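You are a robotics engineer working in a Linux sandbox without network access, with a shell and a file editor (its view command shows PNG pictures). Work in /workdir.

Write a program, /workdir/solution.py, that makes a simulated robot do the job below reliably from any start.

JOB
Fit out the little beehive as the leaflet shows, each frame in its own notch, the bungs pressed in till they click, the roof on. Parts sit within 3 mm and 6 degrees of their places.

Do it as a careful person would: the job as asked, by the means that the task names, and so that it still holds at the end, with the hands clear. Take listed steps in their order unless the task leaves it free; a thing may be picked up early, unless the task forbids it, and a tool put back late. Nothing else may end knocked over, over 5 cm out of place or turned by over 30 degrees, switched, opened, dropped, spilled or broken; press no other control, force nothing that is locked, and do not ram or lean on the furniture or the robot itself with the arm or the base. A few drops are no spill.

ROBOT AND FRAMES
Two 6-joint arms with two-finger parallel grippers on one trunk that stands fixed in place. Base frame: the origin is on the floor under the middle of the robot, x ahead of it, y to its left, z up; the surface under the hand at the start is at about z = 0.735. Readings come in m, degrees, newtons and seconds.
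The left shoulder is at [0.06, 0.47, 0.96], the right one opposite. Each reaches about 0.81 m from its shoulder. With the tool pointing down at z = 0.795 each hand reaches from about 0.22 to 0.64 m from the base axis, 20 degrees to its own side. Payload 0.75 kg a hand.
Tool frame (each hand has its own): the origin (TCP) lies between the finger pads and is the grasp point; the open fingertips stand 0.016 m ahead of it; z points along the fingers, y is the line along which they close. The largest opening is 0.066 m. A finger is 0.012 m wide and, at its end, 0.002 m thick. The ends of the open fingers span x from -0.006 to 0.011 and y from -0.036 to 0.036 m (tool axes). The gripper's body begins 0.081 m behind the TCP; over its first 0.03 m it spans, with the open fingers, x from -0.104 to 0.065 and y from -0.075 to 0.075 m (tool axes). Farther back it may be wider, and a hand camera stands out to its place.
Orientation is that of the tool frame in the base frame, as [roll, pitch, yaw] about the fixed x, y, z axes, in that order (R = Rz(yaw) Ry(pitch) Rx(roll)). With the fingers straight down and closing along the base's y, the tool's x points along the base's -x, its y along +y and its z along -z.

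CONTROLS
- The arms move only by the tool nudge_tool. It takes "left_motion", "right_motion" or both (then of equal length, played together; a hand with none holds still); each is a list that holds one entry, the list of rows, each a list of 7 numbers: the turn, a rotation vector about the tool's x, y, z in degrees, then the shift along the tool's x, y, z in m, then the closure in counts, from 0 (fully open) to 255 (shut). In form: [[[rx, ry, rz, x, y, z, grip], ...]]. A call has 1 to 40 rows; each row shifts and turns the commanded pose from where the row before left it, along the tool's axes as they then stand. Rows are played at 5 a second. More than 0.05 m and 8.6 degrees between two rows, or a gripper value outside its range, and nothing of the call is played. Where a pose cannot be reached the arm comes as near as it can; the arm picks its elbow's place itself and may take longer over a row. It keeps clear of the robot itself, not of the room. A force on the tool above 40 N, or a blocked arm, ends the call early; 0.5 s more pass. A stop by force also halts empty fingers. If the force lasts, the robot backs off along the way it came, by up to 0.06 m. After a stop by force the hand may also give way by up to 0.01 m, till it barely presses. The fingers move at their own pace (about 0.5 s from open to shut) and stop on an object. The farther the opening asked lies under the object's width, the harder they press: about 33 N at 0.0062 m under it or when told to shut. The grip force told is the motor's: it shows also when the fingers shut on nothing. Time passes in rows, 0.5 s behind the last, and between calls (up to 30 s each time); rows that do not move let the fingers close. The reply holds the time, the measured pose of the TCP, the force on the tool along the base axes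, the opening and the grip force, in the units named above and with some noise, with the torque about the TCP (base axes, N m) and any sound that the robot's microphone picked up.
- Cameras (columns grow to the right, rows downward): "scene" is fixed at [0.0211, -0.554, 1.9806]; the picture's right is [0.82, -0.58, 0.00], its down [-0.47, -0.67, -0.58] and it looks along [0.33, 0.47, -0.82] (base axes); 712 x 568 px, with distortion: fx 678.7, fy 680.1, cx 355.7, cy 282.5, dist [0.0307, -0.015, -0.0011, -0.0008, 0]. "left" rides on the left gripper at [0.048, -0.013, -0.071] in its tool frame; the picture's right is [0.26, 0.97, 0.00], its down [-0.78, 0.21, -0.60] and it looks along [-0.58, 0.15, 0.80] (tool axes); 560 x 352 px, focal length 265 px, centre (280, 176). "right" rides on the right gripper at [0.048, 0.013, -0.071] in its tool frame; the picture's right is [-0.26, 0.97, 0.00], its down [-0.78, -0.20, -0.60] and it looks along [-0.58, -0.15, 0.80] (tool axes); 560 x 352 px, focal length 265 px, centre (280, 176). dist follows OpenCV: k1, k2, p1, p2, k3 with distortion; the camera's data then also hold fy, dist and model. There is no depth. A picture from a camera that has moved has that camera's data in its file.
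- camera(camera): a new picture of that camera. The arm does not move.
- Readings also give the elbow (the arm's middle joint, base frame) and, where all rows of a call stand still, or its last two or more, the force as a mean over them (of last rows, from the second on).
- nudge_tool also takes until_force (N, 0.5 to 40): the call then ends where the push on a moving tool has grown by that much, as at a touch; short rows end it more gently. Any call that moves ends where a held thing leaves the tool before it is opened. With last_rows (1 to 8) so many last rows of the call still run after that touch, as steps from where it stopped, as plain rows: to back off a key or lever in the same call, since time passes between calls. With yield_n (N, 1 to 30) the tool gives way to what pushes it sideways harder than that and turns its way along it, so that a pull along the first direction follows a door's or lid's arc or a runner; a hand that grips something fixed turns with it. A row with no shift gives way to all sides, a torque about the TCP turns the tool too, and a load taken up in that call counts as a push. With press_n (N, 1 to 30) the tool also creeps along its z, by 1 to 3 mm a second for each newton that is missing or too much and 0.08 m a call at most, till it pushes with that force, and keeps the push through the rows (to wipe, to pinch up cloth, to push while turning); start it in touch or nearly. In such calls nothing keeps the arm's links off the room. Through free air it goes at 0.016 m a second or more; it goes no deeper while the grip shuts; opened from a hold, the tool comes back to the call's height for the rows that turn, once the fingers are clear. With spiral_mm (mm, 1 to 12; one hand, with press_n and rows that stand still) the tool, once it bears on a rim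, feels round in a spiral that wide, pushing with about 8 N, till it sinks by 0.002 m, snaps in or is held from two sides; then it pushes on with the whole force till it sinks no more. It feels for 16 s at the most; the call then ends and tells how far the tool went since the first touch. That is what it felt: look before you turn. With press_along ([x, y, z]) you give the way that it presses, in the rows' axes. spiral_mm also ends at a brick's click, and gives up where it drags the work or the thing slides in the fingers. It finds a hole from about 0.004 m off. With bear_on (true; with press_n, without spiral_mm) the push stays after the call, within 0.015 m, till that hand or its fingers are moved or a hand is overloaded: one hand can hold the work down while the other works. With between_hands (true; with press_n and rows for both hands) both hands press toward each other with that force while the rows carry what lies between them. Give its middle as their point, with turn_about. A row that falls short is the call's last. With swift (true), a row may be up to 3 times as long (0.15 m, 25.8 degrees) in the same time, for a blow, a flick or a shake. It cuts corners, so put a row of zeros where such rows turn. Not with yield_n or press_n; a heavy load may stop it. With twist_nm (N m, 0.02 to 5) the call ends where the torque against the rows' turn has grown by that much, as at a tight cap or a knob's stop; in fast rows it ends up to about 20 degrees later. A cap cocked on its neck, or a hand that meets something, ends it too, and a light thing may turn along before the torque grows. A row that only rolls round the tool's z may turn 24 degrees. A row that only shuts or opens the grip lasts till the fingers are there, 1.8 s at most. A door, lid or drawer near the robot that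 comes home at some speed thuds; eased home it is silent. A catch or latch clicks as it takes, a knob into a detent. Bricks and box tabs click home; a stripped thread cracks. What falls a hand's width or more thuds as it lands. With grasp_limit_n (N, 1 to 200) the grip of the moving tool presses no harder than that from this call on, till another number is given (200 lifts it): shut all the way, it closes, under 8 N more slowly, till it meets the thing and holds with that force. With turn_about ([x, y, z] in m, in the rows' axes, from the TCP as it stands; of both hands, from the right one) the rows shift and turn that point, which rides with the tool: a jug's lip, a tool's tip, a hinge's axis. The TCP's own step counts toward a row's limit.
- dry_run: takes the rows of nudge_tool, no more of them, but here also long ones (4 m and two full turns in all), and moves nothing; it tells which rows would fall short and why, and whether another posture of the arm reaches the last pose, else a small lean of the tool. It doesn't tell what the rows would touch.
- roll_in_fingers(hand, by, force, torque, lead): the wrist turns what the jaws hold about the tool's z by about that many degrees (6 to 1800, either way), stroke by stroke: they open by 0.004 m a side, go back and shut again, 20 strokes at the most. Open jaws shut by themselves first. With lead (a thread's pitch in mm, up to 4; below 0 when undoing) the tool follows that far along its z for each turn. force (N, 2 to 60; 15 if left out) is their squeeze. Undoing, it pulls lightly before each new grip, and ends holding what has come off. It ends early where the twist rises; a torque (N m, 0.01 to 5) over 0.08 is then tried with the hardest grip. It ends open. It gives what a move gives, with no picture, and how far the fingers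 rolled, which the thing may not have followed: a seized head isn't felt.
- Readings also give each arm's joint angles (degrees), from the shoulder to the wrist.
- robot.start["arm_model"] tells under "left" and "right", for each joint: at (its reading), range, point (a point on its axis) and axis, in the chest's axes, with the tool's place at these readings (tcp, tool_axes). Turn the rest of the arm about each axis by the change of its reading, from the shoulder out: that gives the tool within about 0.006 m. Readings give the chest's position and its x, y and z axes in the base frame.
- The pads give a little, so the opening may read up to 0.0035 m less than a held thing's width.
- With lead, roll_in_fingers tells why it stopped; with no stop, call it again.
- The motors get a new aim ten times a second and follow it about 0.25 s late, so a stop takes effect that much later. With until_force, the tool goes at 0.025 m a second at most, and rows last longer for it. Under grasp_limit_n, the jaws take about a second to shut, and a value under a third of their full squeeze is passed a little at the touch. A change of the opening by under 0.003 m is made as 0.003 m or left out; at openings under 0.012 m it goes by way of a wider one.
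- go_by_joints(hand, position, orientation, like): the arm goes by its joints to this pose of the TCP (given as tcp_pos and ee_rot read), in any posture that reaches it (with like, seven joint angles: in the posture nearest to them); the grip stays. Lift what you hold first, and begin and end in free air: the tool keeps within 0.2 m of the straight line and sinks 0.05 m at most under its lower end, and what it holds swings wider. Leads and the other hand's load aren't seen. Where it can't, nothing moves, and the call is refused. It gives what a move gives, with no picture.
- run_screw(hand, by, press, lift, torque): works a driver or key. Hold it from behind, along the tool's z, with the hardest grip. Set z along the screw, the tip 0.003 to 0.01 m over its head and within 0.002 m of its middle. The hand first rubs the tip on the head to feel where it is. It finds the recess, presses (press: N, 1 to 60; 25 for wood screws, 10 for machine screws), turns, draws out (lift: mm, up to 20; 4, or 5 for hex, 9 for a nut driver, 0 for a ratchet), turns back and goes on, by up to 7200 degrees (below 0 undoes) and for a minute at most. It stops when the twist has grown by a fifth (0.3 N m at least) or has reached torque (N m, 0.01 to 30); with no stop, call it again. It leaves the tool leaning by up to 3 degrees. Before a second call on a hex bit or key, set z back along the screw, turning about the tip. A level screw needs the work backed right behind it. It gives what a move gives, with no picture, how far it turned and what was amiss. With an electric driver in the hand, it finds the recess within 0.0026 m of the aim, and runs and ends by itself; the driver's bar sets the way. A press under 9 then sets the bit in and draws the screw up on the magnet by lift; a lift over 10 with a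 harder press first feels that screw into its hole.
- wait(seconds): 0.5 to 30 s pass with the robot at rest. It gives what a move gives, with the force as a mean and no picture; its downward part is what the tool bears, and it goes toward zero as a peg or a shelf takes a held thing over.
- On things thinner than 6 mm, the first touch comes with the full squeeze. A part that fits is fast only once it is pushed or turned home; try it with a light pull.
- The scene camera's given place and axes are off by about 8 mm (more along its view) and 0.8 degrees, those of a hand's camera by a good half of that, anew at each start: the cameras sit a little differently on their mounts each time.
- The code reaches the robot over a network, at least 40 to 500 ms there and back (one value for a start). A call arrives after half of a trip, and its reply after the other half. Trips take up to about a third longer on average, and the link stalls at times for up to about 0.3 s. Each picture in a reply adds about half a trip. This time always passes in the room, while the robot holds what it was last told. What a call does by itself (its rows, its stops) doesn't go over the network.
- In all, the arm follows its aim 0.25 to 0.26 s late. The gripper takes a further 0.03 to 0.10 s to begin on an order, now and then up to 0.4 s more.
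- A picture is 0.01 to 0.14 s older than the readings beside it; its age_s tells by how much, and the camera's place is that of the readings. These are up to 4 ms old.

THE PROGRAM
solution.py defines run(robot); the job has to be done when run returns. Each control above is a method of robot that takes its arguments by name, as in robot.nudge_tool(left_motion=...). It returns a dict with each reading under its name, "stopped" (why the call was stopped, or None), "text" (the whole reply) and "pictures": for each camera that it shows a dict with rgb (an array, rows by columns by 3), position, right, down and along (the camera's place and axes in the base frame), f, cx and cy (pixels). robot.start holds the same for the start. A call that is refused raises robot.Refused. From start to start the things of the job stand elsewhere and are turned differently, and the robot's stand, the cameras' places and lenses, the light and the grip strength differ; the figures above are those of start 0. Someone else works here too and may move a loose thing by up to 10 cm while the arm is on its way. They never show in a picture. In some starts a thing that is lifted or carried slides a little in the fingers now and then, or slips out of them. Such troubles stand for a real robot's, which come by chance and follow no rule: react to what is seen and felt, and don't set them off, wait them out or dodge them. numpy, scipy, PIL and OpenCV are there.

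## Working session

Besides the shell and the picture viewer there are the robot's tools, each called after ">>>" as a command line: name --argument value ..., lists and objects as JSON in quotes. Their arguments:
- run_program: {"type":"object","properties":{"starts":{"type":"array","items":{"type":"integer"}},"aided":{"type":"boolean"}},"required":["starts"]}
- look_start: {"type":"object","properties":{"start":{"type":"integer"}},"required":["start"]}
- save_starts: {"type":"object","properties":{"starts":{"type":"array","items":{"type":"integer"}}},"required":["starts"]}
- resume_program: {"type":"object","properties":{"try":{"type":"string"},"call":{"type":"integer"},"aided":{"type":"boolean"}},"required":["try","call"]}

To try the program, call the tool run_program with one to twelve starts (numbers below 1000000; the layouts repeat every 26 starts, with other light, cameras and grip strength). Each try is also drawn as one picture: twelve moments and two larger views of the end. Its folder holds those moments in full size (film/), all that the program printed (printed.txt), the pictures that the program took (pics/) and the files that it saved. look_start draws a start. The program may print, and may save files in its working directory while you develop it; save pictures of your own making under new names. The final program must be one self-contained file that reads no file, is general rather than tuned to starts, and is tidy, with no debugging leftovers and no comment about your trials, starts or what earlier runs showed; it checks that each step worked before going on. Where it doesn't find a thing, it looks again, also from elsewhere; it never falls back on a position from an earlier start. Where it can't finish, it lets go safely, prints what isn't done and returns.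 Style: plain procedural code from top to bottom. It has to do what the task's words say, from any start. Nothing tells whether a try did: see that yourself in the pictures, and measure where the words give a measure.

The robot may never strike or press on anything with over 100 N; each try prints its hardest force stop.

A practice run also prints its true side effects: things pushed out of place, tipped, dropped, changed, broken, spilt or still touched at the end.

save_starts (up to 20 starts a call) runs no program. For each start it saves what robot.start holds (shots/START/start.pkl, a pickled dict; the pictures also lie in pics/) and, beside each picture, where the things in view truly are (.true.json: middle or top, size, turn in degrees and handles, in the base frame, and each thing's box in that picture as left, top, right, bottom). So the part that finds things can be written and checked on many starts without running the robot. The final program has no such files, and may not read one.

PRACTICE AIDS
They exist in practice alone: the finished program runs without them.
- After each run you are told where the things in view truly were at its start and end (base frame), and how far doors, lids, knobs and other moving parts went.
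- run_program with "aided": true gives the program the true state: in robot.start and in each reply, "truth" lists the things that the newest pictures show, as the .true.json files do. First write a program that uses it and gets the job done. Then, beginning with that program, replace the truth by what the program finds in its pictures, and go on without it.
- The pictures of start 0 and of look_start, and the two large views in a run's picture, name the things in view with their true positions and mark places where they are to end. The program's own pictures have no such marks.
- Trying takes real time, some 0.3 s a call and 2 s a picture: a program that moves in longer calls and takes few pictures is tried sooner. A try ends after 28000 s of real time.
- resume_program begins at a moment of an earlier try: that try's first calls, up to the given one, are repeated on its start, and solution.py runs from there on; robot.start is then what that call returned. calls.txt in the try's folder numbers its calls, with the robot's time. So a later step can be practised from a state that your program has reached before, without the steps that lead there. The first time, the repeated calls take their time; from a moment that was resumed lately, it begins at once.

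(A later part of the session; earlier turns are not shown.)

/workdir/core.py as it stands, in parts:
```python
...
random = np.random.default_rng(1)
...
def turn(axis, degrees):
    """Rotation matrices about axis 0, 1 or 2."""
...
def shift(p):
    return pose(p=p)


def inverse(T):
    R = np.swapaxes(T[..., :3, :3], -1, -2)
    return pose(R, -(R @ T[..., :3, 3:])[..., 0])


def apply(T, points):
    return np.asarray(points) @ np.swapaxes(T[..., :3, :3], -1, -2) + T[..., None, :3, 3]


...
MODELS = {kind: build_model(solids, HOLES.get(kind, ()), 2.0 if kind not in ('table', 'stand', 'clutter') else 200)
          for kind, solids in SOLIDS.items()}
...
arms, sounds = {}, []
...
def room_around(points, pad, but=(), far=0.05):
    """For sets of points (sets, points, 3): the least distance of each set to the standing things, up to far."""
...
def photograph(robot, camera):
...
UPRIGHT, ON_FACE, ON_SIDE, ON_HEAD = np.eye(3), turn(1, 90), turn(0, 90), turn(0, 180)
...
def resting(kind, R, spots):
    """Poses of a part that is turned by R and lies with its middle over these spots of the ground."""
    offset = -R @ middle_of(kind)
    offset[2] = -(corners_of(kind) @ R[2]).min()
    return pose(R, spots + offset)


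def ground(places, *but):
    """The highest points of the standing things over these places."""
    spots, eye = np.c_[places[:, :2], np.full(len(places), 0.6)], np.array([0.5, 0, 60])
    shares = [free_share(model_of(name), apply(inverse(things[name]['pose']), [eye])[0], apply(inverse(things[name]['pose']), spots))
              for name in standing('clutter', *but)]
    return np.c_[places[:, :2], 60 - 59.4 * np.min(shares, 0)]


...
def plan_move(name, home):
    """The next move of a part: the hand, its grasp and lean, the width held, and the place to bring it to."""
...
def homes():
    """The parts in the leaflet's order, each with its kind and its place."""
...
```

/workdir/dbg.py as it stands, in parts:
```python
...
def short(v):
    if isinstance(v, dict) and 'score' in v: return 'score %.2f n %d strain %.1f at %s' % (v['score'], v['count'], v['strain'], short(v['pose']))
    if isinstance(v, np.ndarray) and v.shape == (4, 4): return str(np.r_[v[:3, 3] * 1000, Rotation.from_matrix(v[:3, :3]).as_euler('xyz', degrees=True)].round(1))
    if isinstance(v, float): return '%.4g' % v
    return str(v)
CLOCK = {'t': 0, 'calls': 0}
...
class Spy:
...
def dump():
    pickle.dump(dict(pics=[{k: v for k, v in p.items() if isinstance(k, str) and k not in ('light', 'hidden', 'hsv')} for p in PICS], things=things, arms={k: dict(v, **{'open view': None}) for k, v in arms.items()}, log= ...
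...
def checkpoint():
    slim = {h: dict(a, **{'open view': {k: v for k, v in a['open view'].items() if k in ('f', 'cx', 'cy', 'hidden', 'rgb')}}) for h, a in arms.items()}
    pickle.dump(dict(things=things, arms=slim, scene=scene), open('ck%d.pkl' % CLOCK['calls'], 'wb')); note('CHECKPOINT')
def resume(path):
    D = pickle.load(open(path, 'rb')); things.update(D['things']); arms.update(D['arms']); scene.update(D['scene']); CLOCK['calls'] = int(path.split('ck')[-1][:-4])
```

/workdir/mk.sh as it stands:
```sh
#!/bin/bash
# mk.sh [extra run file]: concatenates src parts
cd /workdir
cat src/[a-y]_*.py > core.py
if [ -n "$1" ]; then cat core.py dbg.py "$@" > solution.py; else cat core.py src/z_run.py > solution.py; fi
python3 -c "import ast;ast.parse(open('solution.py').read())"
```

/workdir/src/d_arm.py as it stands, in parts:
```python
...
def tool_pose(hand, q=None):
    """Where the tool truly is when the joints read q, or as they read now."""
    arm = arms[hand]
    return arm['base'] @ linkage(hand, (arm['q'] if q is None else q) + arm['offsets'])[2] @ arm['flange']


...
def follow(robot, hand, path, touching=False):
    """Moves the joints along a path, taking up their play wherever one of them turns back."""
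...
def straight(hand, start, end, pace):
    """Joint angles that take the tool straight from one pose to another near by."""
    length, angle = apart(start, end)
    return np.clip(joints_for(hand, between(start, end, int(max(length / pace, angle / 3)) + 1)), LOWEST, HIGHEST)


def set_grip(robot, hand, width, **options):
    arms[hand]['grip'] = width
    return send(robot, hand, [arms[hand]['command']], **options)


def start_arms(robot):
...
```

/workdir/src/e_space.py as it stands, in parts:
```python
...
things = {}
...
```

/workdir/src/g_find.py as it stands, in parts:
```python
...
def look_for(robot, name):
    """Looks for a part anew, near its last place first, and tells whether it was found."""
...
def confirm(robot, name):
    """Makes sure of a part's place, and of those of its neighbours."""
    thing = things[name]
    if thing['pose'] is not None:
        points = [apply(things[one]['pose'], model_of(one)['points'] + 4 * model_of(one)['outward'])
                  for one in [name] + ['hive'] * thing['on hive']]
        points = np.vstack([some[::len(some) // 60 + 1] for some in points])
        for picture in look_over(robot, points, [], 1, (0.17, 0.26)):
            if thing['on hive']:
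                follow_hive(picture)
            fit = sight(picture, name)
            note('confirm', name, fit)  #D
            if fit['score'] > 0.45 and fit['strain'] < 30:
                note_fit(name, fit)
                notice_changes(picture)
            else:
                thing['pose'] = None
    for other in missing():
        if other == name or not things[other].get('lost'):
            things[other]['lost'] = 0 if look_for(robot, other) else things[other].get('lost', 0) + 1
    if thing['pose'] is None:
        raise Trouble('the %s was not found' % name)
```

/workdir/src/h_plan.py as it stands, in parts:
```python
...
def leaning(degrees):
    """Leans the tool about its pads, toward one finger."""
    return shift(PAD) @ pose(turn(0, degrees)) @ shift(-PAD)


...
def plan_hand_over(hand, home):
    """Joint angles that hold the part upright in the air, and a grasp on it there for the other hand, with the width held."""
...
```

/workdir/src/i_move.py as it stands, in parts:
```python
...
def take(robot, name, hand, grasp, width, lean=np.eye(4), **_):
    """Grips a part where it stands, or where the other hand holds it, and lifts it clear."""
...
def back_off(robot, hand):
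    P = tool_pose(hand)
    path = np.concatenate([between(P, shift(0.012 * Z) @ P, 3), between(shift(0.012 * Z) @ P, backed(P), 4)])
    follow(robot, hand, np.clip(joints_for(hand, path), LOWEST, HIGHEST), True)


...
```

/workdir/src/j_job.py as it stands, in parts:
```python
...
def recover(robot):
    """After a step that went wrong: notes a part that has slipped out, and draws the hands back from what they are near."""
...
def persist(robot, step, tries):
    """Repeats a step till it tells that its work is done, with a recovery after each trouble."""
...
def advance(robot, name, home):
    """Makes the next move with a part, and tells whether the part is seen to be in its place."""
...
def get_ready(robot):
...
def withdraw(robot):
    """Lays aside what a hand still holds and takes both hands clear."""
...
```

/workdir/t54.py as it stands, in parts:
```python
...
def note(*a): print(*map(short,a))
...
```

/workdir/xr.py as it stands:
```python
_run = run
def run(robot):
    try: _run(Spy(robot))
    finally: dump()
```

```bash
cd /workdir && python3 - <<'E'
def sub(f,a,b,n=1):
    s=open(f).read(); assert s.count(a)>=1,(f,a); assert n!=1 or s.count(a)==1,(f,a,s.count(a)); open(f,'w').write(s.replace(a,b))
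sub('src/g_find.py',"""        if other == name or not things[other].get('lost'):
            things[other]['lost'] = 0 if look_for(robot, other) else things[other].get('lost', 0) + 1
""","""        searches = things[other].get('searches', 0)
        if searches < (3 if other == name else 1) and not look_for(robot, other):
            things[other]['searches'] = searches + 1
""")
sub('src/g_find.py',"lost=0)","searches=0)")
E
awk -F'[][ ]' '/^\[/{c=$2} c>=140 && c<=385' runs/037_start21/notes.txt | grep -v "base score" | cut -c1-270
```

```text
[145 409s] hive 2 score 0.72 n 1153 [ 0.7  0.1  0.   0.  -0.  -0. ]
[145 409s] confirm entrance block score 0.77 n 118 strain 0.3 at [ 483.4   68.4  766.2   -0.1    1.1 -180. ]
[145 409s] MISS entrance block [0.48 0.26 0.39] 1.184
[145 409s] MISS entrance block [0.48 0.26 0.39] 1.184
[145 409s] CHECKPOINT
[148 424s] confirm landing board score 0.76 n 193 strain 1.1 at [ 381.1 -376.3  742.6    0.3  -21.2   89.8]
[148 424s] PLAN landing board right 8.85 (1, 0) [ 381.2 -405.4  757.8 -179.7  -41.2   89.7] False
[150 434s] before landing board score 0.73 n 219 strain 0.1 at [ 381.  -376.5  742.6    0.2  -21.4   89.7] [-0.2  0.2  0.  -0.1 -0.2 -0.1] opening 0.058
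   lower 0.4 -0.6 -13.8 r0.4 o0 f3 | 0.3 -0.4 -10.0 r0.1 o0 f4 | -0.3 1.2 -6.4 r0.9 o1 f3 | -0.2 0.2 -3.3 r1.0 o1 f3 | 0.3 -0.1 -1.6 r0.9 o1 f2 | 0.8 -1.1 1.2 r0.6 o0 f2 (6)
[157 444s] closed 0.0349 0.036
[159 445s] held landing board 1 score 0.74 n 164 [-0.6 -0.1 -0.9  0.   1.8  0.1] width 34.9 
[161 455s] held landing board 1 score 0.81 n 166 [-0.1 -0.  -0.1 -0.  -0.1 -0.1] width 34.9 
   lower -1.1 0.8 -19.5 r0.4 o0 f2 | -0.7 0.3 -15.3 r0.5 o0 f2 | -0.0 0.2 -11.0 r0.5 o0 f3 | 0.7 -0.3 -9.2 r0.3 o1 f2 | 0.6 -0.1 -6.5 r0.4 o0 f3 | 0.6 0.0 -4.4 r0.3 o0 f2 | 0.5 0.1 -2.1 r0.3 o1 f3 | 0.5 0.1 -2.0 r0.2 o4 f7 (8)
[170 463s] held landing board 1 score 0.84 n 165 [ 0.   0.  -0.  -0.   0.2  0. ] width 34.9 
[170 463s] gate 0.006 end -0.002 heights 0.1 0.3 [ 0.5 -0.1  0.2 -0.1  0.1 -0. ]
[170 463s] seated landing board drop 0 attempt 0
[174 474s] confirm landing board score 0.82 n 174 strain 0.0 at [230.2  -0.8 734.7  -0.2  -0.  179.4]
[174 474s] PLAN landing board left 4.515 (1, 0) [251.8  -1.1 759.8 179.8 -20.  179.5] True
[179 494s] before landing board score 0.79 n 218 strain 1.2 at [229.8   0.6 734.8  -0.5   0.2 179.4] [ 0.4 -1.4 -0.4 -0.4  0.2 -0. ] opening 0.058
   lower 0.8 -2.8 -12.6 r0.5 o0 f3 | 0.7 -1.2 -7.5 r0.3 o0 f2 | -0.3 0.2 -4.5 r0.5 o0 f2 | 0.1 0.0 -1.7 r0.4 o0 f3 | -0.7 0.8 -1.3 r0.7 o2 f3 | 0.4 0.6 1.6 r0.5 o0 f2 (6)
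[186 503s] closed 0.0349 0.036
[188 505s] held landing board 1 score 0.84 n 188 [-0.8 -0.  -0.8 -0.2  0.1  0.3] width 34.9 
[190 518s] watch 68 [ 500.3 -146.5  994.7  119.4    7.4 -155.6]
[194 531s] held landing board 2 score 0.85 n 278 [ 0.1  0.1 -0.2  0.3  0.   0. ] width 34.9 
   lower -0.4 -0.3 -26.1 r0.4 o0 f3 | 0.5 -0.0 -22.9 r0.3 o1 f3 | 0.5 0.0 -17.5 r0.4 o0 f3 | 0.7 0.3 -15.4 r0.3 o0 f3 | 0.4 0.4 -13.5 r0.3 o0 f3 | 0.1 0.1 -12.4 r0.3 o1 f4 | -0.2 0.2 -12.3 r0.2 o4 f7 (7)
[203 539s] held landing board 2 score 0.85 n 280 [ 0.  -0.1 -0.2  0.  -0.2 -0. ] width 34.9 
[203 539s] gate 0.013 end -0.002 heights 10.3 10.8 [ 0.6 -0.5 10.6 -0.3  0.1 -0. ]
   lower -0.0 -0.5 -26.9 r0.3 o0 f3 | 0.7 -1.4 -21.4 r0.3 o0 f1 | 0.9 -0.7 -16.9 r0.2 o0 f2 | 1.6 -0.9 -14.1 r0.4 o0 f3 | -0.2 0.9 -14.5 r0.4 o2 f5 | -0.4 0.9 -14.4 r0.5 o4 f8 (6)
[212 548s] held landing board 2 score 0.84 n 286 [-0.   0.  -0.   0.3  0.1 -0.1] width 34.9 
[212 548s] gate 0.013 end -0.002 heights 12.3 13.0 [ 1.1 -1.1 12.6 -0.4 -0.3  0.2]
   lower 0.9 0.9 -26.9 r0.4 o0 f3 | 0.6 0.9 -23.3 r0.5 o0 f3 | 0.6 -0.1 -18.7 r0.4 o0 f4 | 0.1 -1.3 -14.1 r0.6 o0 f2 | -0.0 -1.3 -13.9 r0.5 o1 f4 | -0.3 -0.4 -13.9 r0.4 o3 f7 | -0.1 0.6 -13.3 r0.5 o4 f8 (7)
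[222 557s] held landing board 2 score 0.85 n 280 [-0.  -0.  -0.2  0.   0.   0. ] width 34.9 
[222 557s] gate 0.013 end -0.002 heights 11.3 11.9 [ 0.9 -0.6 11.6 -0.4  0.1  0.1]
   lower -0.7 -1.0 -26.6 r0.3 o0 f3 | 0.1 -1.1 -22.1 r0.4 o0 f3 | 0.9 -1.5 -17.1 r0.6 o0 f3 | -0.7 1.7 -16.6 r0.6 o2 f2 | -0.9 1.8 -15.8 r0.7 o3 f5 | -0.3 1.3 -15.5 r0.8 o5 f6 | -0.4 1.3 -15.3 r0.7 o7 f8 (7)
[232 567s] held landing board 2 score 0.87 n 277 [ 0.   0.   0.   0.1  0.2 -0. ] width 34.9 
[232 567s] gate 0.013 end -0.002 heights 13.1 13.9 [ 0.6 -1.9 13.5 -0.2 -0.7 -0.5]
   lower 0.7 0.9 -26.9 r0.3 o0 f3 | 1.5 -1.1 -20.5 r0.5 o0 f2 | 0.2 0.9 -19.2 r0.4 o2 f2 | -0.3 0.6 -16.2 r0.4 o2 f3 | -0.6 0.3 -14.9 r0.3 o3 f4 | -0.0 0.2 -14.1 r0.4 o4 f7 (6)
[241 575s] held landing board 2 score 0.85 n 277 [-0.1  0.1  0.   0.1  0.2  0. ] width 34.9 
[241 575s] gate 0.013 end -0.002 heights 11.9 12.5 [ 0.9  0.7 12.2 -0.4 -0.2 -0.1]
   lower 0.2 0.2 -27.1 r0.3 o0 f3 | 0.9 -0.2 -22.6 r0.5 o0 f3 | 1.3 -0.2 -17.7 r0.6 o0 f3 | 0.8 -1.0 -14.5 r0.6 o0 f2 | 0.0 -0.4 -14.4 r0.5 o2 f6 | 0.3 -0.3 -14.0 r0.4 o3 f8 | 0.3 1.0 -13.4 r0.3 o4 f9 (7)
[251 585s] held landing board 2 score 0.84 n 281 [ 0.  -0.1 -0.1  0.1  0.1 -0.1] width 34.9 
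[251 585s] gate 0.013 end -0.002 heights 11.4 12.1 [ 0.9 -0.5 11.8 -0.4 -0.2  0.2]
[252 587s] TROUBLE the landing board does not go into its place
[258 605s] watch 78 [ 426.1 -163.9  991.1  117.7    3.8 -179. ]
[262 617s] held landing board 2 score 0.87 n 258 [-0.   0.1  0.2  0.1  0.4  0. ] width 34.9 
   lower 0.6 -0.0 -26.9 r0.3 o0 f3 | 0.1 0.1 -22.7 r0.4 o0 f3 | 0.3 0.2 -18.4 r0.3 o0 f4 | 0.8 -0.3 -14.4 r0.5 o0 f3 | 0.6 0.1 -13.1 r0.4 o0 f2 | 0.3 0.7 -12.8 r0.2 o1 f4 | 0.1 0.7 -12.8 r0.2 o5 f7 (7)
[271 625s] held landing board 2 score 0.86 n 259 [-0.  -0.1 -0.1 -0.1 -0.2  0. ] width 34.9 
[271 625s] gate 0.013 end -0.002 heights 10.6 11.1 [ 0.7 -0.8 10.8 -0.3  0.2 -0. ]
   lower -0.6 -0.8 -26.4 r0.4 o0 f2 | -0.1 0.7 -22.8 r0.2 o0 f3 | 0.9 0.3 -13.8 r0.3 o0 f3 | 0.7 -0.5 -11.0 r0.4 o0 f3 | 0.5 0.0 -9.1 r0.2 o1 f4 | 0.6 -0.1 -5.6 r0.2 o1 f2 | 0.6 0.5 -3.3 r0.2 o1 f4 | 0.4 0.4 -2.7 r0.2 o4 f8 (10)
[284 637s] held landing board 2 score 0.84 n 199 [ 0.1 -0.1 -0.1 -0.1  0.1 -0.1] width 34.9 
[284 637s] gate 0.013 end -0.002 heights 0.6 1.1 [ 0.5 -0.5  0.9 -0.3 -0.   0. ]
[284 637s] seated landing board drop 0 attempt 1
[291 666s] hive 2 score 0.76 n 1169 [ 0.3 -0.1  0.1  0.   0.   0.1]
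[291 666s] confirm landing board score 0.82 n 170 strain 0.1 at [450.4  67.5 756.2  -0.7   0.2   0.4]
[291 666s] MISS landing board [ 0.37 -0.31  0.43] 0.7737
[291 666s] MISS landing board [ 0.37 -0.31  0.43] 0.7737
[291 666s] CHECKPOINT
[293 670s] confirm frame 5 score 0.86 n 204 strain 0.1 at [631.4 361.3 744.5   0.6  -0.2   0.5]
[293 670s] PLAN frame 5 left 5.846 (1, 0) [ 615.   360.4  827.6 -179.3  -40.2    0. ] True
[296 681s] before frame 5 score 0.88 n 138 strain 0.1 at [631.2 361.5 744.7   0.5  -0.1   0.5] [-0.1  0.1  0.2 -0.1  0.1  0. ] opening 0.04
   lower -0.1 -1.0 -10.5 r0.3 o0 f2 | 1.2 0.3 -5.4 r0.5 o0 f3 | 1.1 0.7 -2.8 r0.6 o0 f2 | -0.1 0.1 -1.0 r0.7 o0 f3 | -0.4 -0.0 -0.4 r0.6 o1 f3 (5)
[302 689s] closed 0.0173 0.018
[304 691s] held frame 5 1 score 0.44 n 114 [ 0.   0.   0.  -0.3  0.3 -0.1] width 4.3 
[305 693s] STOP stopped in row 1 (left hand): the held thing left the tool; the commanded pose is now the measured one []
[305 693s] TROUBLE the left arm was stopped on its way
[310 701s] spot frame 5 2 score 0.81 n 394 strain 0.1 at [630.6 359.4 745.1  -0.6   0.1  -0.3]
[310 701s] PLAN frame 5 left 6.082 (1, 0) [614.6 360.4 828.3 179.3 -39.9   0.2] True
[312 707s] before frame 5 score 0.87 n 139 strain 0.1 at [630.3 359.6 745.1  -0.7   0.2  -0.4] [-0.3  0.2 -0.1 -0.1  0.1 -0.1] opening 0.04
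   lower -0.4 -1.5 -13.6 r0.3 o0 f3 | 0.2 0.3 -9.6 r0.4 o0 f2 | 0.9 0.4 -5.0 r0.5 o0 f3 | 1.4 -0.0 -0.1 r0.7 o0 f3 (4)
[317 714s] closed 0.0173 0.018
[319 716s] held frame 5 1 score 0.73 n 148 [-0.1 -0.6  0.2  1.3 -0.2  0.8] width 17.3 
[320 722s] watch 120 [ 495.1 -185.7 1040.2  112.    20.9 -177.7]
[324 735s] held frame 5 2 score 0.75 n 446 [-0.9  0.5  1.1  0.2  0.7 -0.1] width 17.3 
   lower 1.1 0.1 -17.9 r0.2 o0 f0 | 0.4 0.1 -13.2 r0.4 o0 f0 | 0.3 0.8 -12.0 r0.3 o2 f4 | -0.4 0.7 -9.1 r0.3 o2 f3 | -0.1 0.1 -5.3 r0.4 o1 f3 | -0.7 -0.0 -4.7 r0.4 o2 f2 | 0.1 -1.3 -1.3 r0.9 o0 f-0 | 0.6 -1.8 3.7 r1.3 o0 f-2 (8)
[334 744s] held frame 5 2 score 0.73 n 446 [-0.2  0.  -0.  -0.1  0.  -0.1] width 17.3 
[334 744s] gate 0.0878 end 0.0798 heights 75.4 77.2 [ 0.2  1.4 76.3  0.8  0.7  0.1]
   lower -0.2 -1.3 -13.5 r1.1 o0 f-2 | 0.7 -1.8 -12.0 r1.3 o2 f-1 | 0.4 -1.5 -6.0 r1.5 o0 f-1 | -1.2 1.7 -6.5 r0.7 o2 f2 | -1.7 1.2 -6.6 r0.6 o4 f1 | -0.2 -0.3 -2.5 r1.1 o1 f0 | 0.8 -0.5 -1.4 r1.2 o2 f2 | 0.8 -0.5 0.4 r1.3 o3 f1 (8)
[343 752s] held frame 5 2 score 0.67 n 431 [-0.  -0.  -0.1 -0.2  0.  -0.1] width 17.3 
[343 752s] gate 0.0708 end 0.0628 heights 62.0 63.7 [ 0.1 -0.4 62.8  0.3  0.8  0.5]
   lower -1.0 0.7 -64.8 r1.0 o0 f1 | -0.0 0.1 -60.7 r1.1 o0 f3 | 0.9 0.3 -31.9 r1.3 o3 f3 | -0.1 0.0 -28.2 r1.3 o4 f2 | -0.1 -0.1 -24.5 r1.3 o4 f2 | -0.1 -0.0 -20.4 r1.4 o3 f2 | 0.1 0.3 -17.5 r1.3 o3 f5 | 0.0 0.1 -17.1 r1.2 o4 f8 (15)
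[359 766s] held frame 5 2 score 0.75 n 395 [-0.  -0.   0.1 -0.6  1.5 -0.7] width 17.3 
[359 766s] gate 0.0168 end -0.002 heights 14.9 16.7 [ 2.1 -1.  15.8 -0.2 -0.9  0.3]
   lower -0.4 0.1 -32.5 r0.3 o0 f3 | -0.0 -0.6 -26.4 r0.4 o0 f1 | -0.1 0.9 -14.0 r0.3 o5 f4 | -0.2 0.6 -8.2 r0.4 o3 f-0 | 0.5 -0.4 -3.0 r0.9 o0 f2 | 0.1 0.2 -1.6 r0.7 o2 f2 | -0.3 0.5 -1.3 r0.6 o4 f4 | -0.4 0.5 -1.2 r0.5 o7 f6 (13)
[375 780s] held frame 5 2 score 0.79 n 334 [-0.1 -0.  -0.2 -0.2  0.4 -0.3] width 17.3 
[375 780s] gate 0.0168 end -0.002 heights -0.3 -0.1 [ 0.5 -0.8 -0.2 -0.4  0.1  0.2]
[375 780s] seated frame 5 drop 0 attempt 1
[381 800s] hive 2 score 0.83 n 1123 [ 1.2 -1.4  0.4 -0.1 -0.   0.3]
[381 800s] HIVE MOVED [ 1.  -0.9  0.   0.   0.   0.3]
[381 800s] confirm frame 5 score 0.81 n 266 strain 0.2 at [557.1  28.  773.4  -0.6   0.2   0.8]
[381 800s] MISS frame 5 [ 0.64 -0.43  0.23] 0.6659
[381 800s] MISS frame 5 [ 0.64 -0.43  0.23] 0.6659
[381 800s] CHECKPOINT
[383 803s] confirm frame 4 score 0.81 n 199 strain 0.5 at [632.8 256.8 744.6   0.3  -0.4   0.5]
[383 803s] PLAN frame 4 left 3.421 (1, 0) [ 622.7  256.3  828.6 -179.6  -35.4    0.3] True
[385 810s] before frame 4 score 0.76 n 139 strain 0.1 at [632.2 256.8 744.8   0.3  -0.3   0.7] [-0.5 -0.   0.2 -0.   0.   0.1] opening 0.04
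   lower -0.2 0.1 -13.4 r0.4 o0 f2 | -0.1 0.2 -9.2 r0.2 o0 f4 | -0.1 0.6 -6.6 r0.2 o1 f3 | 0.3 -0.1 -2.5 r0.3 o0 f4 | 0.2 0.2 -1.1 r0.3 o1 f2 | 0.1 0.2 0.4 r0.2 o1 f4 (6)
```

```bash
cd /workdir && ./mk.sh xr.py && ls runs/037_start14/*.pkl | tr '\n' ' ' && cat > t58.py <<'E'
# offline: lying parts -> plan_move -> plan_hand_over
import sys,time
exec(open('core.py').read()); exec(open('dbg.py').read())
def say(*a): print(*a)
resume(sys.argv[1])
R=np.random.default_rng(int(sys.argv[2]))
for name in sys.argv[3:]:
    kind=things[name]['kind']; home=[h for n,k,h in homes() if n==name][0]; T0=things[name]['pose']
    done=0
    while done<3:
        spot=ground((T0[:3,3]+R.normal(size=3)*0.07)[None],name)[0]
        T=resting(kind,turn(2,R.uniform(0,360))@ON_SIDE,spot)
        if spot[2]>0.745 or room_around(apply(T,MODELS[kind]['points'])[None],0,(name,'table','board'))[0]<0.002: continue
        done+=1; things[name]['pose']=T; t=time.time()
        try: m=plan_move(name,home)
        except Trouble as e: print('FAIL',name,short(T),e,time.time()-t); continue
        t1=time.time(); h=m['hand']; arms[h]['held']=name; things[name].update({'in tool':inverse(m['grasp']),'width':m['width']})
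        p=plan_hand_over(h,home); arms[h]['held']=None
        print(name,short(T),'%.1f %.1f s'%(t1-t,time.time()-t1))
    things[name]['pose']=T0
E
python3 t58.py $(ls runs/037_start14/ck*.pkl | sort -V | sed -n 3p) 1 "frame 5" "frame 1" "queen excluder" feeder 2>&1 | cut -c1-250
```

```text
runs/037_start14/ck130.pkl runs/037_start14/ck195.pkl runs/037_start14/ck257.pkl runs/037_start14/ck322.pkl runs/037_start14/ck385.pkl runs/037_start14/ck447.pkl runs/037_start14/ck513.pkl runs/037_start14/ck52.pkl runs/037_start14/ck576.pkl runs/037_start14/ck611.pkl runs/037_start14/ck717.pkl runs/037_start14/ck805.pkl runs/037_start14/ck93.pkl runs/037_start14/log.pkl FAIL frame 5 [733.  561.9 744.   90.    0.   47. ] neither hand can get at the frame 5 0.44541335105895996
FAIL frame 5 [ 791.2  346.5  744.    90.     0.  -164.8] neither hand can get at the frame 5 0.7229557037353516
FAIL frame 5 [ 817.1  393.7  744.    90.     0.  -132.5] neither hand can get at the frame 5 0.536139965057373
[130 0s] PLAN frame 1 left 11.05 (1, 0) [ 629.1  571.3  759.   180.     0.  -169.2] False
[130 0s] HAND OVER 200 60 32.85 [ 50.32  18.49 105.86 143.41  42.99 123.02] [-16.2   0.   83.1 180.  -40.   -0. ] 0.018
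frame 1 [ 693.8  505.8  744.    90.     0.  -169.2] 14.2 2.5 s
FAIL frame 1 [885.5 565.3 744.   90.    0.  -75.2] neither hand can get at the frame 1 0.18900442123413086
FAIL frame 1 [ 812.5  525.4  744.    90.     0.  -103.7] neither hand can get at the frame 1 0.26807332038879395
[130 0s] PLAN queen excluder right 11.19 (1, 0) [ 347.3  -42.6  761.8 -180.   -15.  -136.2] False
[130 0s] HAND OVER 200 60 8.573 [ 36.31  36.12  87.27  76.76 109.99 -36.7 ] [-11.2   0.   86.3 180.  -50.   -0. ] 0.01
queen excluder [ 440.2  -66.8  749.    90.     0.  -136.2] 7.7 2.3 s
[130 0s] PLAN queen excluder right 11.99 (1, 0) [ 293.9 -127.8  753.3  180.   -10.   153.4] False
[130 0s] HAND OVER 200 60 7.206 [ 54.09  42.28  82.36 127.63  48.55 131.75] [ 11.2   0.   86.3 180.  -50.  180. ] 0.01
queen excluder [376.4 -77.7 740.   90.    0.  -26.6] 7.2 2.8 s
[130 0s] PLAN queen excluder right 11.86 (1, 0) [382.5 -97.2 752.8 180.  -15.  -71.6] False
[130 0s] HAND OVER 200 60 8.506 [ 40.78  40.71  84.44  81.2  103.18 -36.93] [-11.2   0.   86.3 180.  -50.   -0. ] 0.01
queen excluder [444.2 -23.6 740.   90.    0.  -71.6] 7.6 2.3 s
[130 0s] PLAN feeder right 10.74 (1, 0) [ 437.2 -203.8  769.2  180.   -45.   -17.9] False
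[130 0s] HAND OVER 200 60 9.272 [ 40.43  50.35  63.77 101.64  68.37 153.86] [-18.    0.   84.7 180.  -60.   -0. ] 0.014
feeder [ 476.1 -299.   761.    90.     0.   162.1] 10.1 1.8 s
[130 0s] PLAN feeder right 10.86 (1, 0) [ 428.3 -248.   768.3  180.   -50.     3.5] False
[130 0s] HAND OVER 200 60 9.25 [  78.62   22.68   97.45 -116.22   49.01 -139.7 ] [ 18.    0.   84.7 180.  -60.  180. ] 0.014
feeder [ 490.2 -165.5  761.    90.     0.     3.5] 9.9 1.4 s
[130 0s] PLAN feeder right 10.59 (1, 0) [ 395.8 -156.8  771.   180.   -35.   -40.7] False
[130 0s] HAND OVER 200 60 9.249 [ 41.33  42.59  74.75  94.75  83.54 152.21] [-18.    0.   84.7 180.  -60.   -0. ] 0.014
feeder [ 393.8 -258.8  761.    90.     0.   139.3] 10.7 1.8 s
```

```bash
cd /workdir && cat > x12.py <<'E'
# practice harness: let a part fall on purpose, then see whether the job's own code recovers it
def run(robot):
    robot = Spy(robot); R = np.random.default_rng(int(np.sum(robot.start['pictures']['scene']['rgb'][::7, ::7]) % 100000))
    H = {n: h for n, k, h in homes()}
    try:
        start_arms(robot); get_ready(robot); checkpoint()
        for name in ['frame %d' % R.integers(1, 6), 'queen excluder', 'feeder']:
            confirm(robot, name); move = plan_move(name, H[name]); hand = move['hand']
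            if not persist(robot, lambda: take(robot, name, **move) or True, 1): continue
            T = tool_pose(hand) @ things[name]['in tool']
            d = T[:3, 1] * R.choice([-1, 1]) * R.uniform(0.004, 0.014) + Z * R.uniform(0.0, 0.015)
            tilt = R.choice([-1, 1]) * R.uniform(0, 8 if name != 'feeder' else 35)
            P = shift(d + Z * 0.015 * (name == 'feeder')) @ tool_pose(hand) @ leaning(tilt)
            follow(robot, hand, straight(hand, tool_pose(hand), P, 0.008))
            T = tool_pose(hand) @ things[name]['in tool']
            set_grip(robot, hand, 0.045); arms[hand]['held'] = None; things[name].update(pose=None, last=T[:3, 3])
            back_off(robot, hand); recover(robot); checkpoint(); photograph(robot, 'scene')
            note('DROPPED', name, d * 1000, tilt, T, [(t['name'][:6], t['centre'], t['yaw'], t['tilt']) for t in CLOCK['last']['truth'] if t['tilt'] > 3 and t['name'][:5] not in ('entra', 'landi')])
            ok = persist(robot, lambda: advance(robot, name, H[name]), 7)
            print('RESULT', name, ok); note('RESULT', name, ok)
            if not ok: persist(robot, lambda: withdraw(robot), 3)
    finally: dump()
E
./mk.sh x12.py
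```

```text
(no output)
```

>>> run_program --starts '[26,27,29,35]' --aided true

```text
start 26: the program ran to its end; ended at 642 s after 226 calls; force stops 0; side effects: none; picture: runs/038_start26/film.png
truly, at the start (base frame, m): mating hive box middle [0.522, 0.115, 0.802], turned -90.0 degrees; honey frame middle [0.628, 0.458, 0.785], turned -90.0 degrees; foundation frame middle [0.628, 0.302, 0.785], turned -90.0 degrees; brood frame middle [0.628, 0.51, 0.785], turned -90.0 degrees; foundation frame middle [0.628, 0.354, 0.785], turned -90.0 degrees; honey frame middle [0.628, 0.406, 0.785], turned -90.0 degrees; queen excluder middle [0.451, -0.071, 0.787], turned -90.0 degrees; frame feeder middle [0.451, -0.136, 0.786], turned -90.0 degrees; landing board middle [0.383, -0.294, 0.754], turned -90.0 degrees; entrance block middle [0.443, -0.337, 0.747], turned -48.0 degrees; crown board middle [0.419, 0.438, 0.759], turned 44.0 degrees; hive roof middle [0.619, -0.182, 0.773], turned -90.0 degrees; feed hole bung middle [0.498, -0.241, 0.755], turned -135.0 degrees; feed hole bung middle [0.421, -0.201, 0.755], turned -90.0 degrees
truly, at the end (base frame, m): mating hive box middle [0.522, 0.115, 0.802], turned -90.0 degrees; honey frame middle [0.628, 0.451, 0.786], turned -90.0 degrees; foundation frame middle [0.628, 0.302, 0.785], turned -90.0 degrees; brood frame middle [0.628, 0.488, 0.783], turned -90.0 degrees; foundation frame middle [0.628, 0.354, 0.785], turned -90.0 degrees; honey frame middle [0.628, 0.406, 0.785], turned -90.0 degrees; queen excluder middle [0.552, 0.048, 0.811], turned 90.0 degrees; frame feeder middle [0.449, -0.141, 0.786], turned -88.0 degrees; entrance block middle [0.443, -0.337,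 0.747], turned -48.0 degrees; crown board middle [0.419, 0.438, 0.759], turned 44.0 degrees; hive roof middle [0.619, -0.182, 0.773], turned -90.0 degrees; feed hole bung middle [0.498, -0.241, 0.755], turned -135.0 degrees; hive parts board middle [0.541, 0.115, 0.745], turned -90.0 degrees
Trying again: neither hand can get at the frame 3.
Trying again: neither hand can get at the frame 3.
Trying again: neither hand can get at the frame 3.
Trying again: neither hand can get at the frame 3.
Trying again: neither hand can get at the frame 3.
Trying again: neither hand can get at the frame 3.
Trying again: neither hand can get at the frame 3.
RESULT frame 3 False
RESULT queen excluder True
Trying again: the right arm was stopped while lifting.

start 27: the program ran to its end; ended at 1311 s after 424 calls; force stops 0; side effects: none; picture: runs/038_start27/film.png
truly, at the start (base frame, m): mating hive box middle [0.526, 0.065, 0.802], turned -90.0 degrees; honey frame middle [0.633, 0.408, 0.785], turned -90.0 degrees; foundation frame middle [0.633, 0.252, 0.785], turned -90.0 degrees; brood frame middle [0.633, 0.46, 0.785], turned -90.0 degrees; foundation frame middle [0.633, 0.304, 0.785], turned -90.0 degrees; honey frame middle [0.633, 0.356, 0.785], turned -90.0 degrees; queen excluder middle [0.455, -0.12, 0.787], turned -90.0 degrees; frame feeder middle [0.455, -0.185, 0.786], turned -90.0 degrees; landing board middle [0.42, -0.31, 0.754], turned -90.0 degrees; entrance block middle [0.49, -0.32, 0.766], turned -90.0 degrees; crown board middle [0.404, 0.314, 0.756], turned -15.0 degrees; hive roof middle [0.673, -0.271, 0.773], turned 2.0 degrees; feed hole bung middle [0.485, -0.25, 0.755], turned -90.0 degrees; feed hole bung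 middle [0.425, -0.25, 0.755], turned -90.0 degrees; hive parts board middle [0.545, 0.065, 0.745], turned -90.0 degrees
truly, at the end (base frame, m): mating hive box middle [0.526, 0.065, 0.802], turned -90.0 degrees; honey frame middle [0.633, 0.408, 0.785], turned -90.0 degrees; foundation frame middle [0.633, 0.252, 0.785], turned -90.0 degrees; brood frame middle [0.633, 0.46, 0.785], turned -90.0 degrees; foundation frame middle [0.556, 0.127, 0.814], turned -90.0 degrees; honey frame middle [0.633, 0.356, 0.785], turned -90.0 degrees; queen excluder middle [0.451, -0.161, 0.755], turned 89.0 degrees; frame feeder middle [0.554, -0.03, 0.813], turned -90.0 degrees; landing board middle [0.418, -0.324, 0.754], turned -89.0 degrees; entrance block middle [0.49, -0.32, 0.766], turned -90.0 degrees; crown board middle [0.404, 0.314, 0.756], turned -15.0 degrees; hive roof middle [0.673, -0.271, 0.773], turned 2.0 degrees; feed hole bung middle [0.485, -0.25, 0.755], turned -90.0 degrees; feed hole bung middle [0.437, -0.271, 0.755], turned -119.0 degrees; hive parts board middle [0.545, 0.065, 0.745], turned -90.0 degrees; beehive leaflet middle [0.82, 0.065, 0.868], turned -90.0 degrees
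RESULT frame 2 True
Trying again: the fingers did not close on the queen excluder.
Trying again: the queen excluder is no longer there.
Trying again: the queen excluder is no longer there.
Trying again: the queen excluder was not found.
Trying again: the queen excluder is no longer there.
Trying again: the queen excluder was not found.
Trying again: the queen excluder is no longer there.
RESULT queen excluder False
RESULT feeder True

start 29: the program ran to its end; ended at 1108 s after 483 calls; force stops 0; side effects: none; picture: runs/038_start29/film.png
truly, at the start (base frame, m): mating hive box middle [0.526, -0.035, 0.802], turned -90.0 degrees; honey frame middle [0.633, 0.308, 0.785], turned -90.0 degrees; foundation frame middle [0.633, 0.152, 0.785], turned -90.0 degrees; brood frame middle [0.633, 0.36, 0.785], turned -90.0 degrees; foundation frame middle [0.633, 0.204, 0.785], turned -90.0 degrees; honey frame middle [0.633, 0.256, 0.785], turned -90.0 degrees; queen excluder middle [0.455, -0.22, 0.787], turned -90.0 degrees; frame feeder middle [0.455, -0.285, 0.786], turned -90.0 degrees; landing board middle [0.42, -0.472, 0.754], turned 134.0 degrees; entrance block middle [0.49, -0.42, 0.766], turned -90.0 degrees; crown board middle [0.467, 0.26, 0.759], turned -90.0 degrees; hive roof middle [0.703, -0.379, 0.773], turned -6.0 degrees; feed hole bung middle [0.496, -0.362, 0.755], turned -2.0 degrees; feed hole bung middle [0.296, -0.459, 0.746], turned -33.0 degrees; hive parts board middle [0.545, -0.035, 0.745], turned -90.0 degrees
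truly, at the end (base frame, m): mating hive box middle [0.524, -0.034, 0.802], turned -89.0 degrees; honey frame middle [0.633, 0.308, 0.785], turned -90.0 degrees; foundation frame middle [0.633, 0.152, 0.785], turned -90.0 degrees; brood frame middle [0.553, -0.004, 0.814], turned 90.0 degrees; foundation frame middle [0.633, 0.204, 0.785], turned -90.0 degrees; honey frame middle [0.633, 0.256, 0.785], turned -90.0 degrees; queen excluder middle [0.555, -0.099, 0.811], turned 90.0 degrees; frame feeder middle [0.555, -0.128, 0.813], turned -89.0 degrees; landing board middle [0.42, -0.472, 0.754], turned 134.0 degrees; entrance block middle [0.49, -0.42, 0.766], turned -90.0 degrees; crown board middle [0.467, 0.26, 0.759], turned -90.0 degrees; hive roof middle [0.703, -0.379, 0.773], turned -6.0 degrees; feed hole bung middle [0.496, -0.362, 0.755], turned -2.0 degrees; feed hole bung middle [0.296, -0.459, 0.746], turned -33.0 degrees; hive parts board middle [0.545, -0.035, 0.745], turned -90.0 degrees; beehive leaflet middle [0.82, -0.035, 0.868], turned -90.0 degrees
RESULT frame 3 True
RESULT queen excluder True
RESULT feeder True

start 35: the program ran to its end; ended at 964 s after 479 calls; force stops 0; side effects: none; picture: runs/038_start35/film.png
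truly, at the start (base frame, m): mating hive box middle [0.517, 0.006, 0.802], turned -90.0 degrees; honey frame middle [0.626, 0.348, 0.785], turned -90.0 degrees; foundation frame middle [0.625, 0.192, 0.785], turned -90.0 degrees; brood frame middle [0.627, 0.4, 0.785], turned -90.0 degrees; foundation frame middle [0.626, 0.244, 0.785], turned -90.0 degrees; honey frame middle [0.626, 0.296, 0.785], turned -90.0 degrees; queen excluder middle [0.445, -0.179, 0.787], turned -90.0 degrees; frame feeder middle [0.445, -0.244, 0.786], turned -90.0 degrees; landing board middle [0.37, -0.425, 0.754], turned 155.0 degrees; entrance block middle [0.479, -0.379, 0.766], turned -90.0 degrees; crown board middle [0.398, 0.269, 0.756], turned -5.0 degrees; hive roof middle [0.612, -0.292, 0.773], turned -90.0 degrees; feed hole bung middle [0.474, -0.309, 0.755], turned -90.0 degrees; feed hole bung middle [0.414, -0.309, 0.755], turned -90.0 degrees
truly, at the end (base frame, m): mating hive box middle [0.517, 0.006, 0.802], turned -90.0 degrees; honey frame middle [0.626, 0.348, 0.785], turned -90.0 degrees; foundation frame middle [0.547, 0.001, 0.814], turned -90.0 degrees; brood frame middle [0.627, 0.4, 0.785], turned -90.0 degrees; foundation frame middle [0.626, 0.244, 0.785], turned -90.0 degrees; honey frame middle [0.626, 0.296, 0.785], turned -90.0 degrees; queen excluder middle [0.547, -0.06, 0.811], turned 90.0 degrees; frame feeder middle [0.546, -0.089, 0.813], turned -90.0 degrees; landing board middle [0.37, -0.425, 0.754], turned 155.0 degrees; crown board middle [0.398, 0.269, 0.756], turned -5.0 degrees; hive roof middle [0.612, -0.292, 0.773], turned -90.0 degrees; feed hole bung middle [0.474, -0.309, 0.755], turned -90.0 degrees; feed hole bung middle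 [0.414, -0.309, 0.755], turned -90.0 degrees; hive parts board middle [0.536, 0.005, 0.745], turned -90.0 degrees; beehive leaflet middle [0.82, -0.038, 0.868], turned -91.0 degrees
RESULT frame 4 True
Trying again: the right arm finds no free way.
Trying again: the right arm was stopped while lifting.
The queen excluder slipped out of the fingers.
RESULT queen excluder True
RESULT feeder True
```

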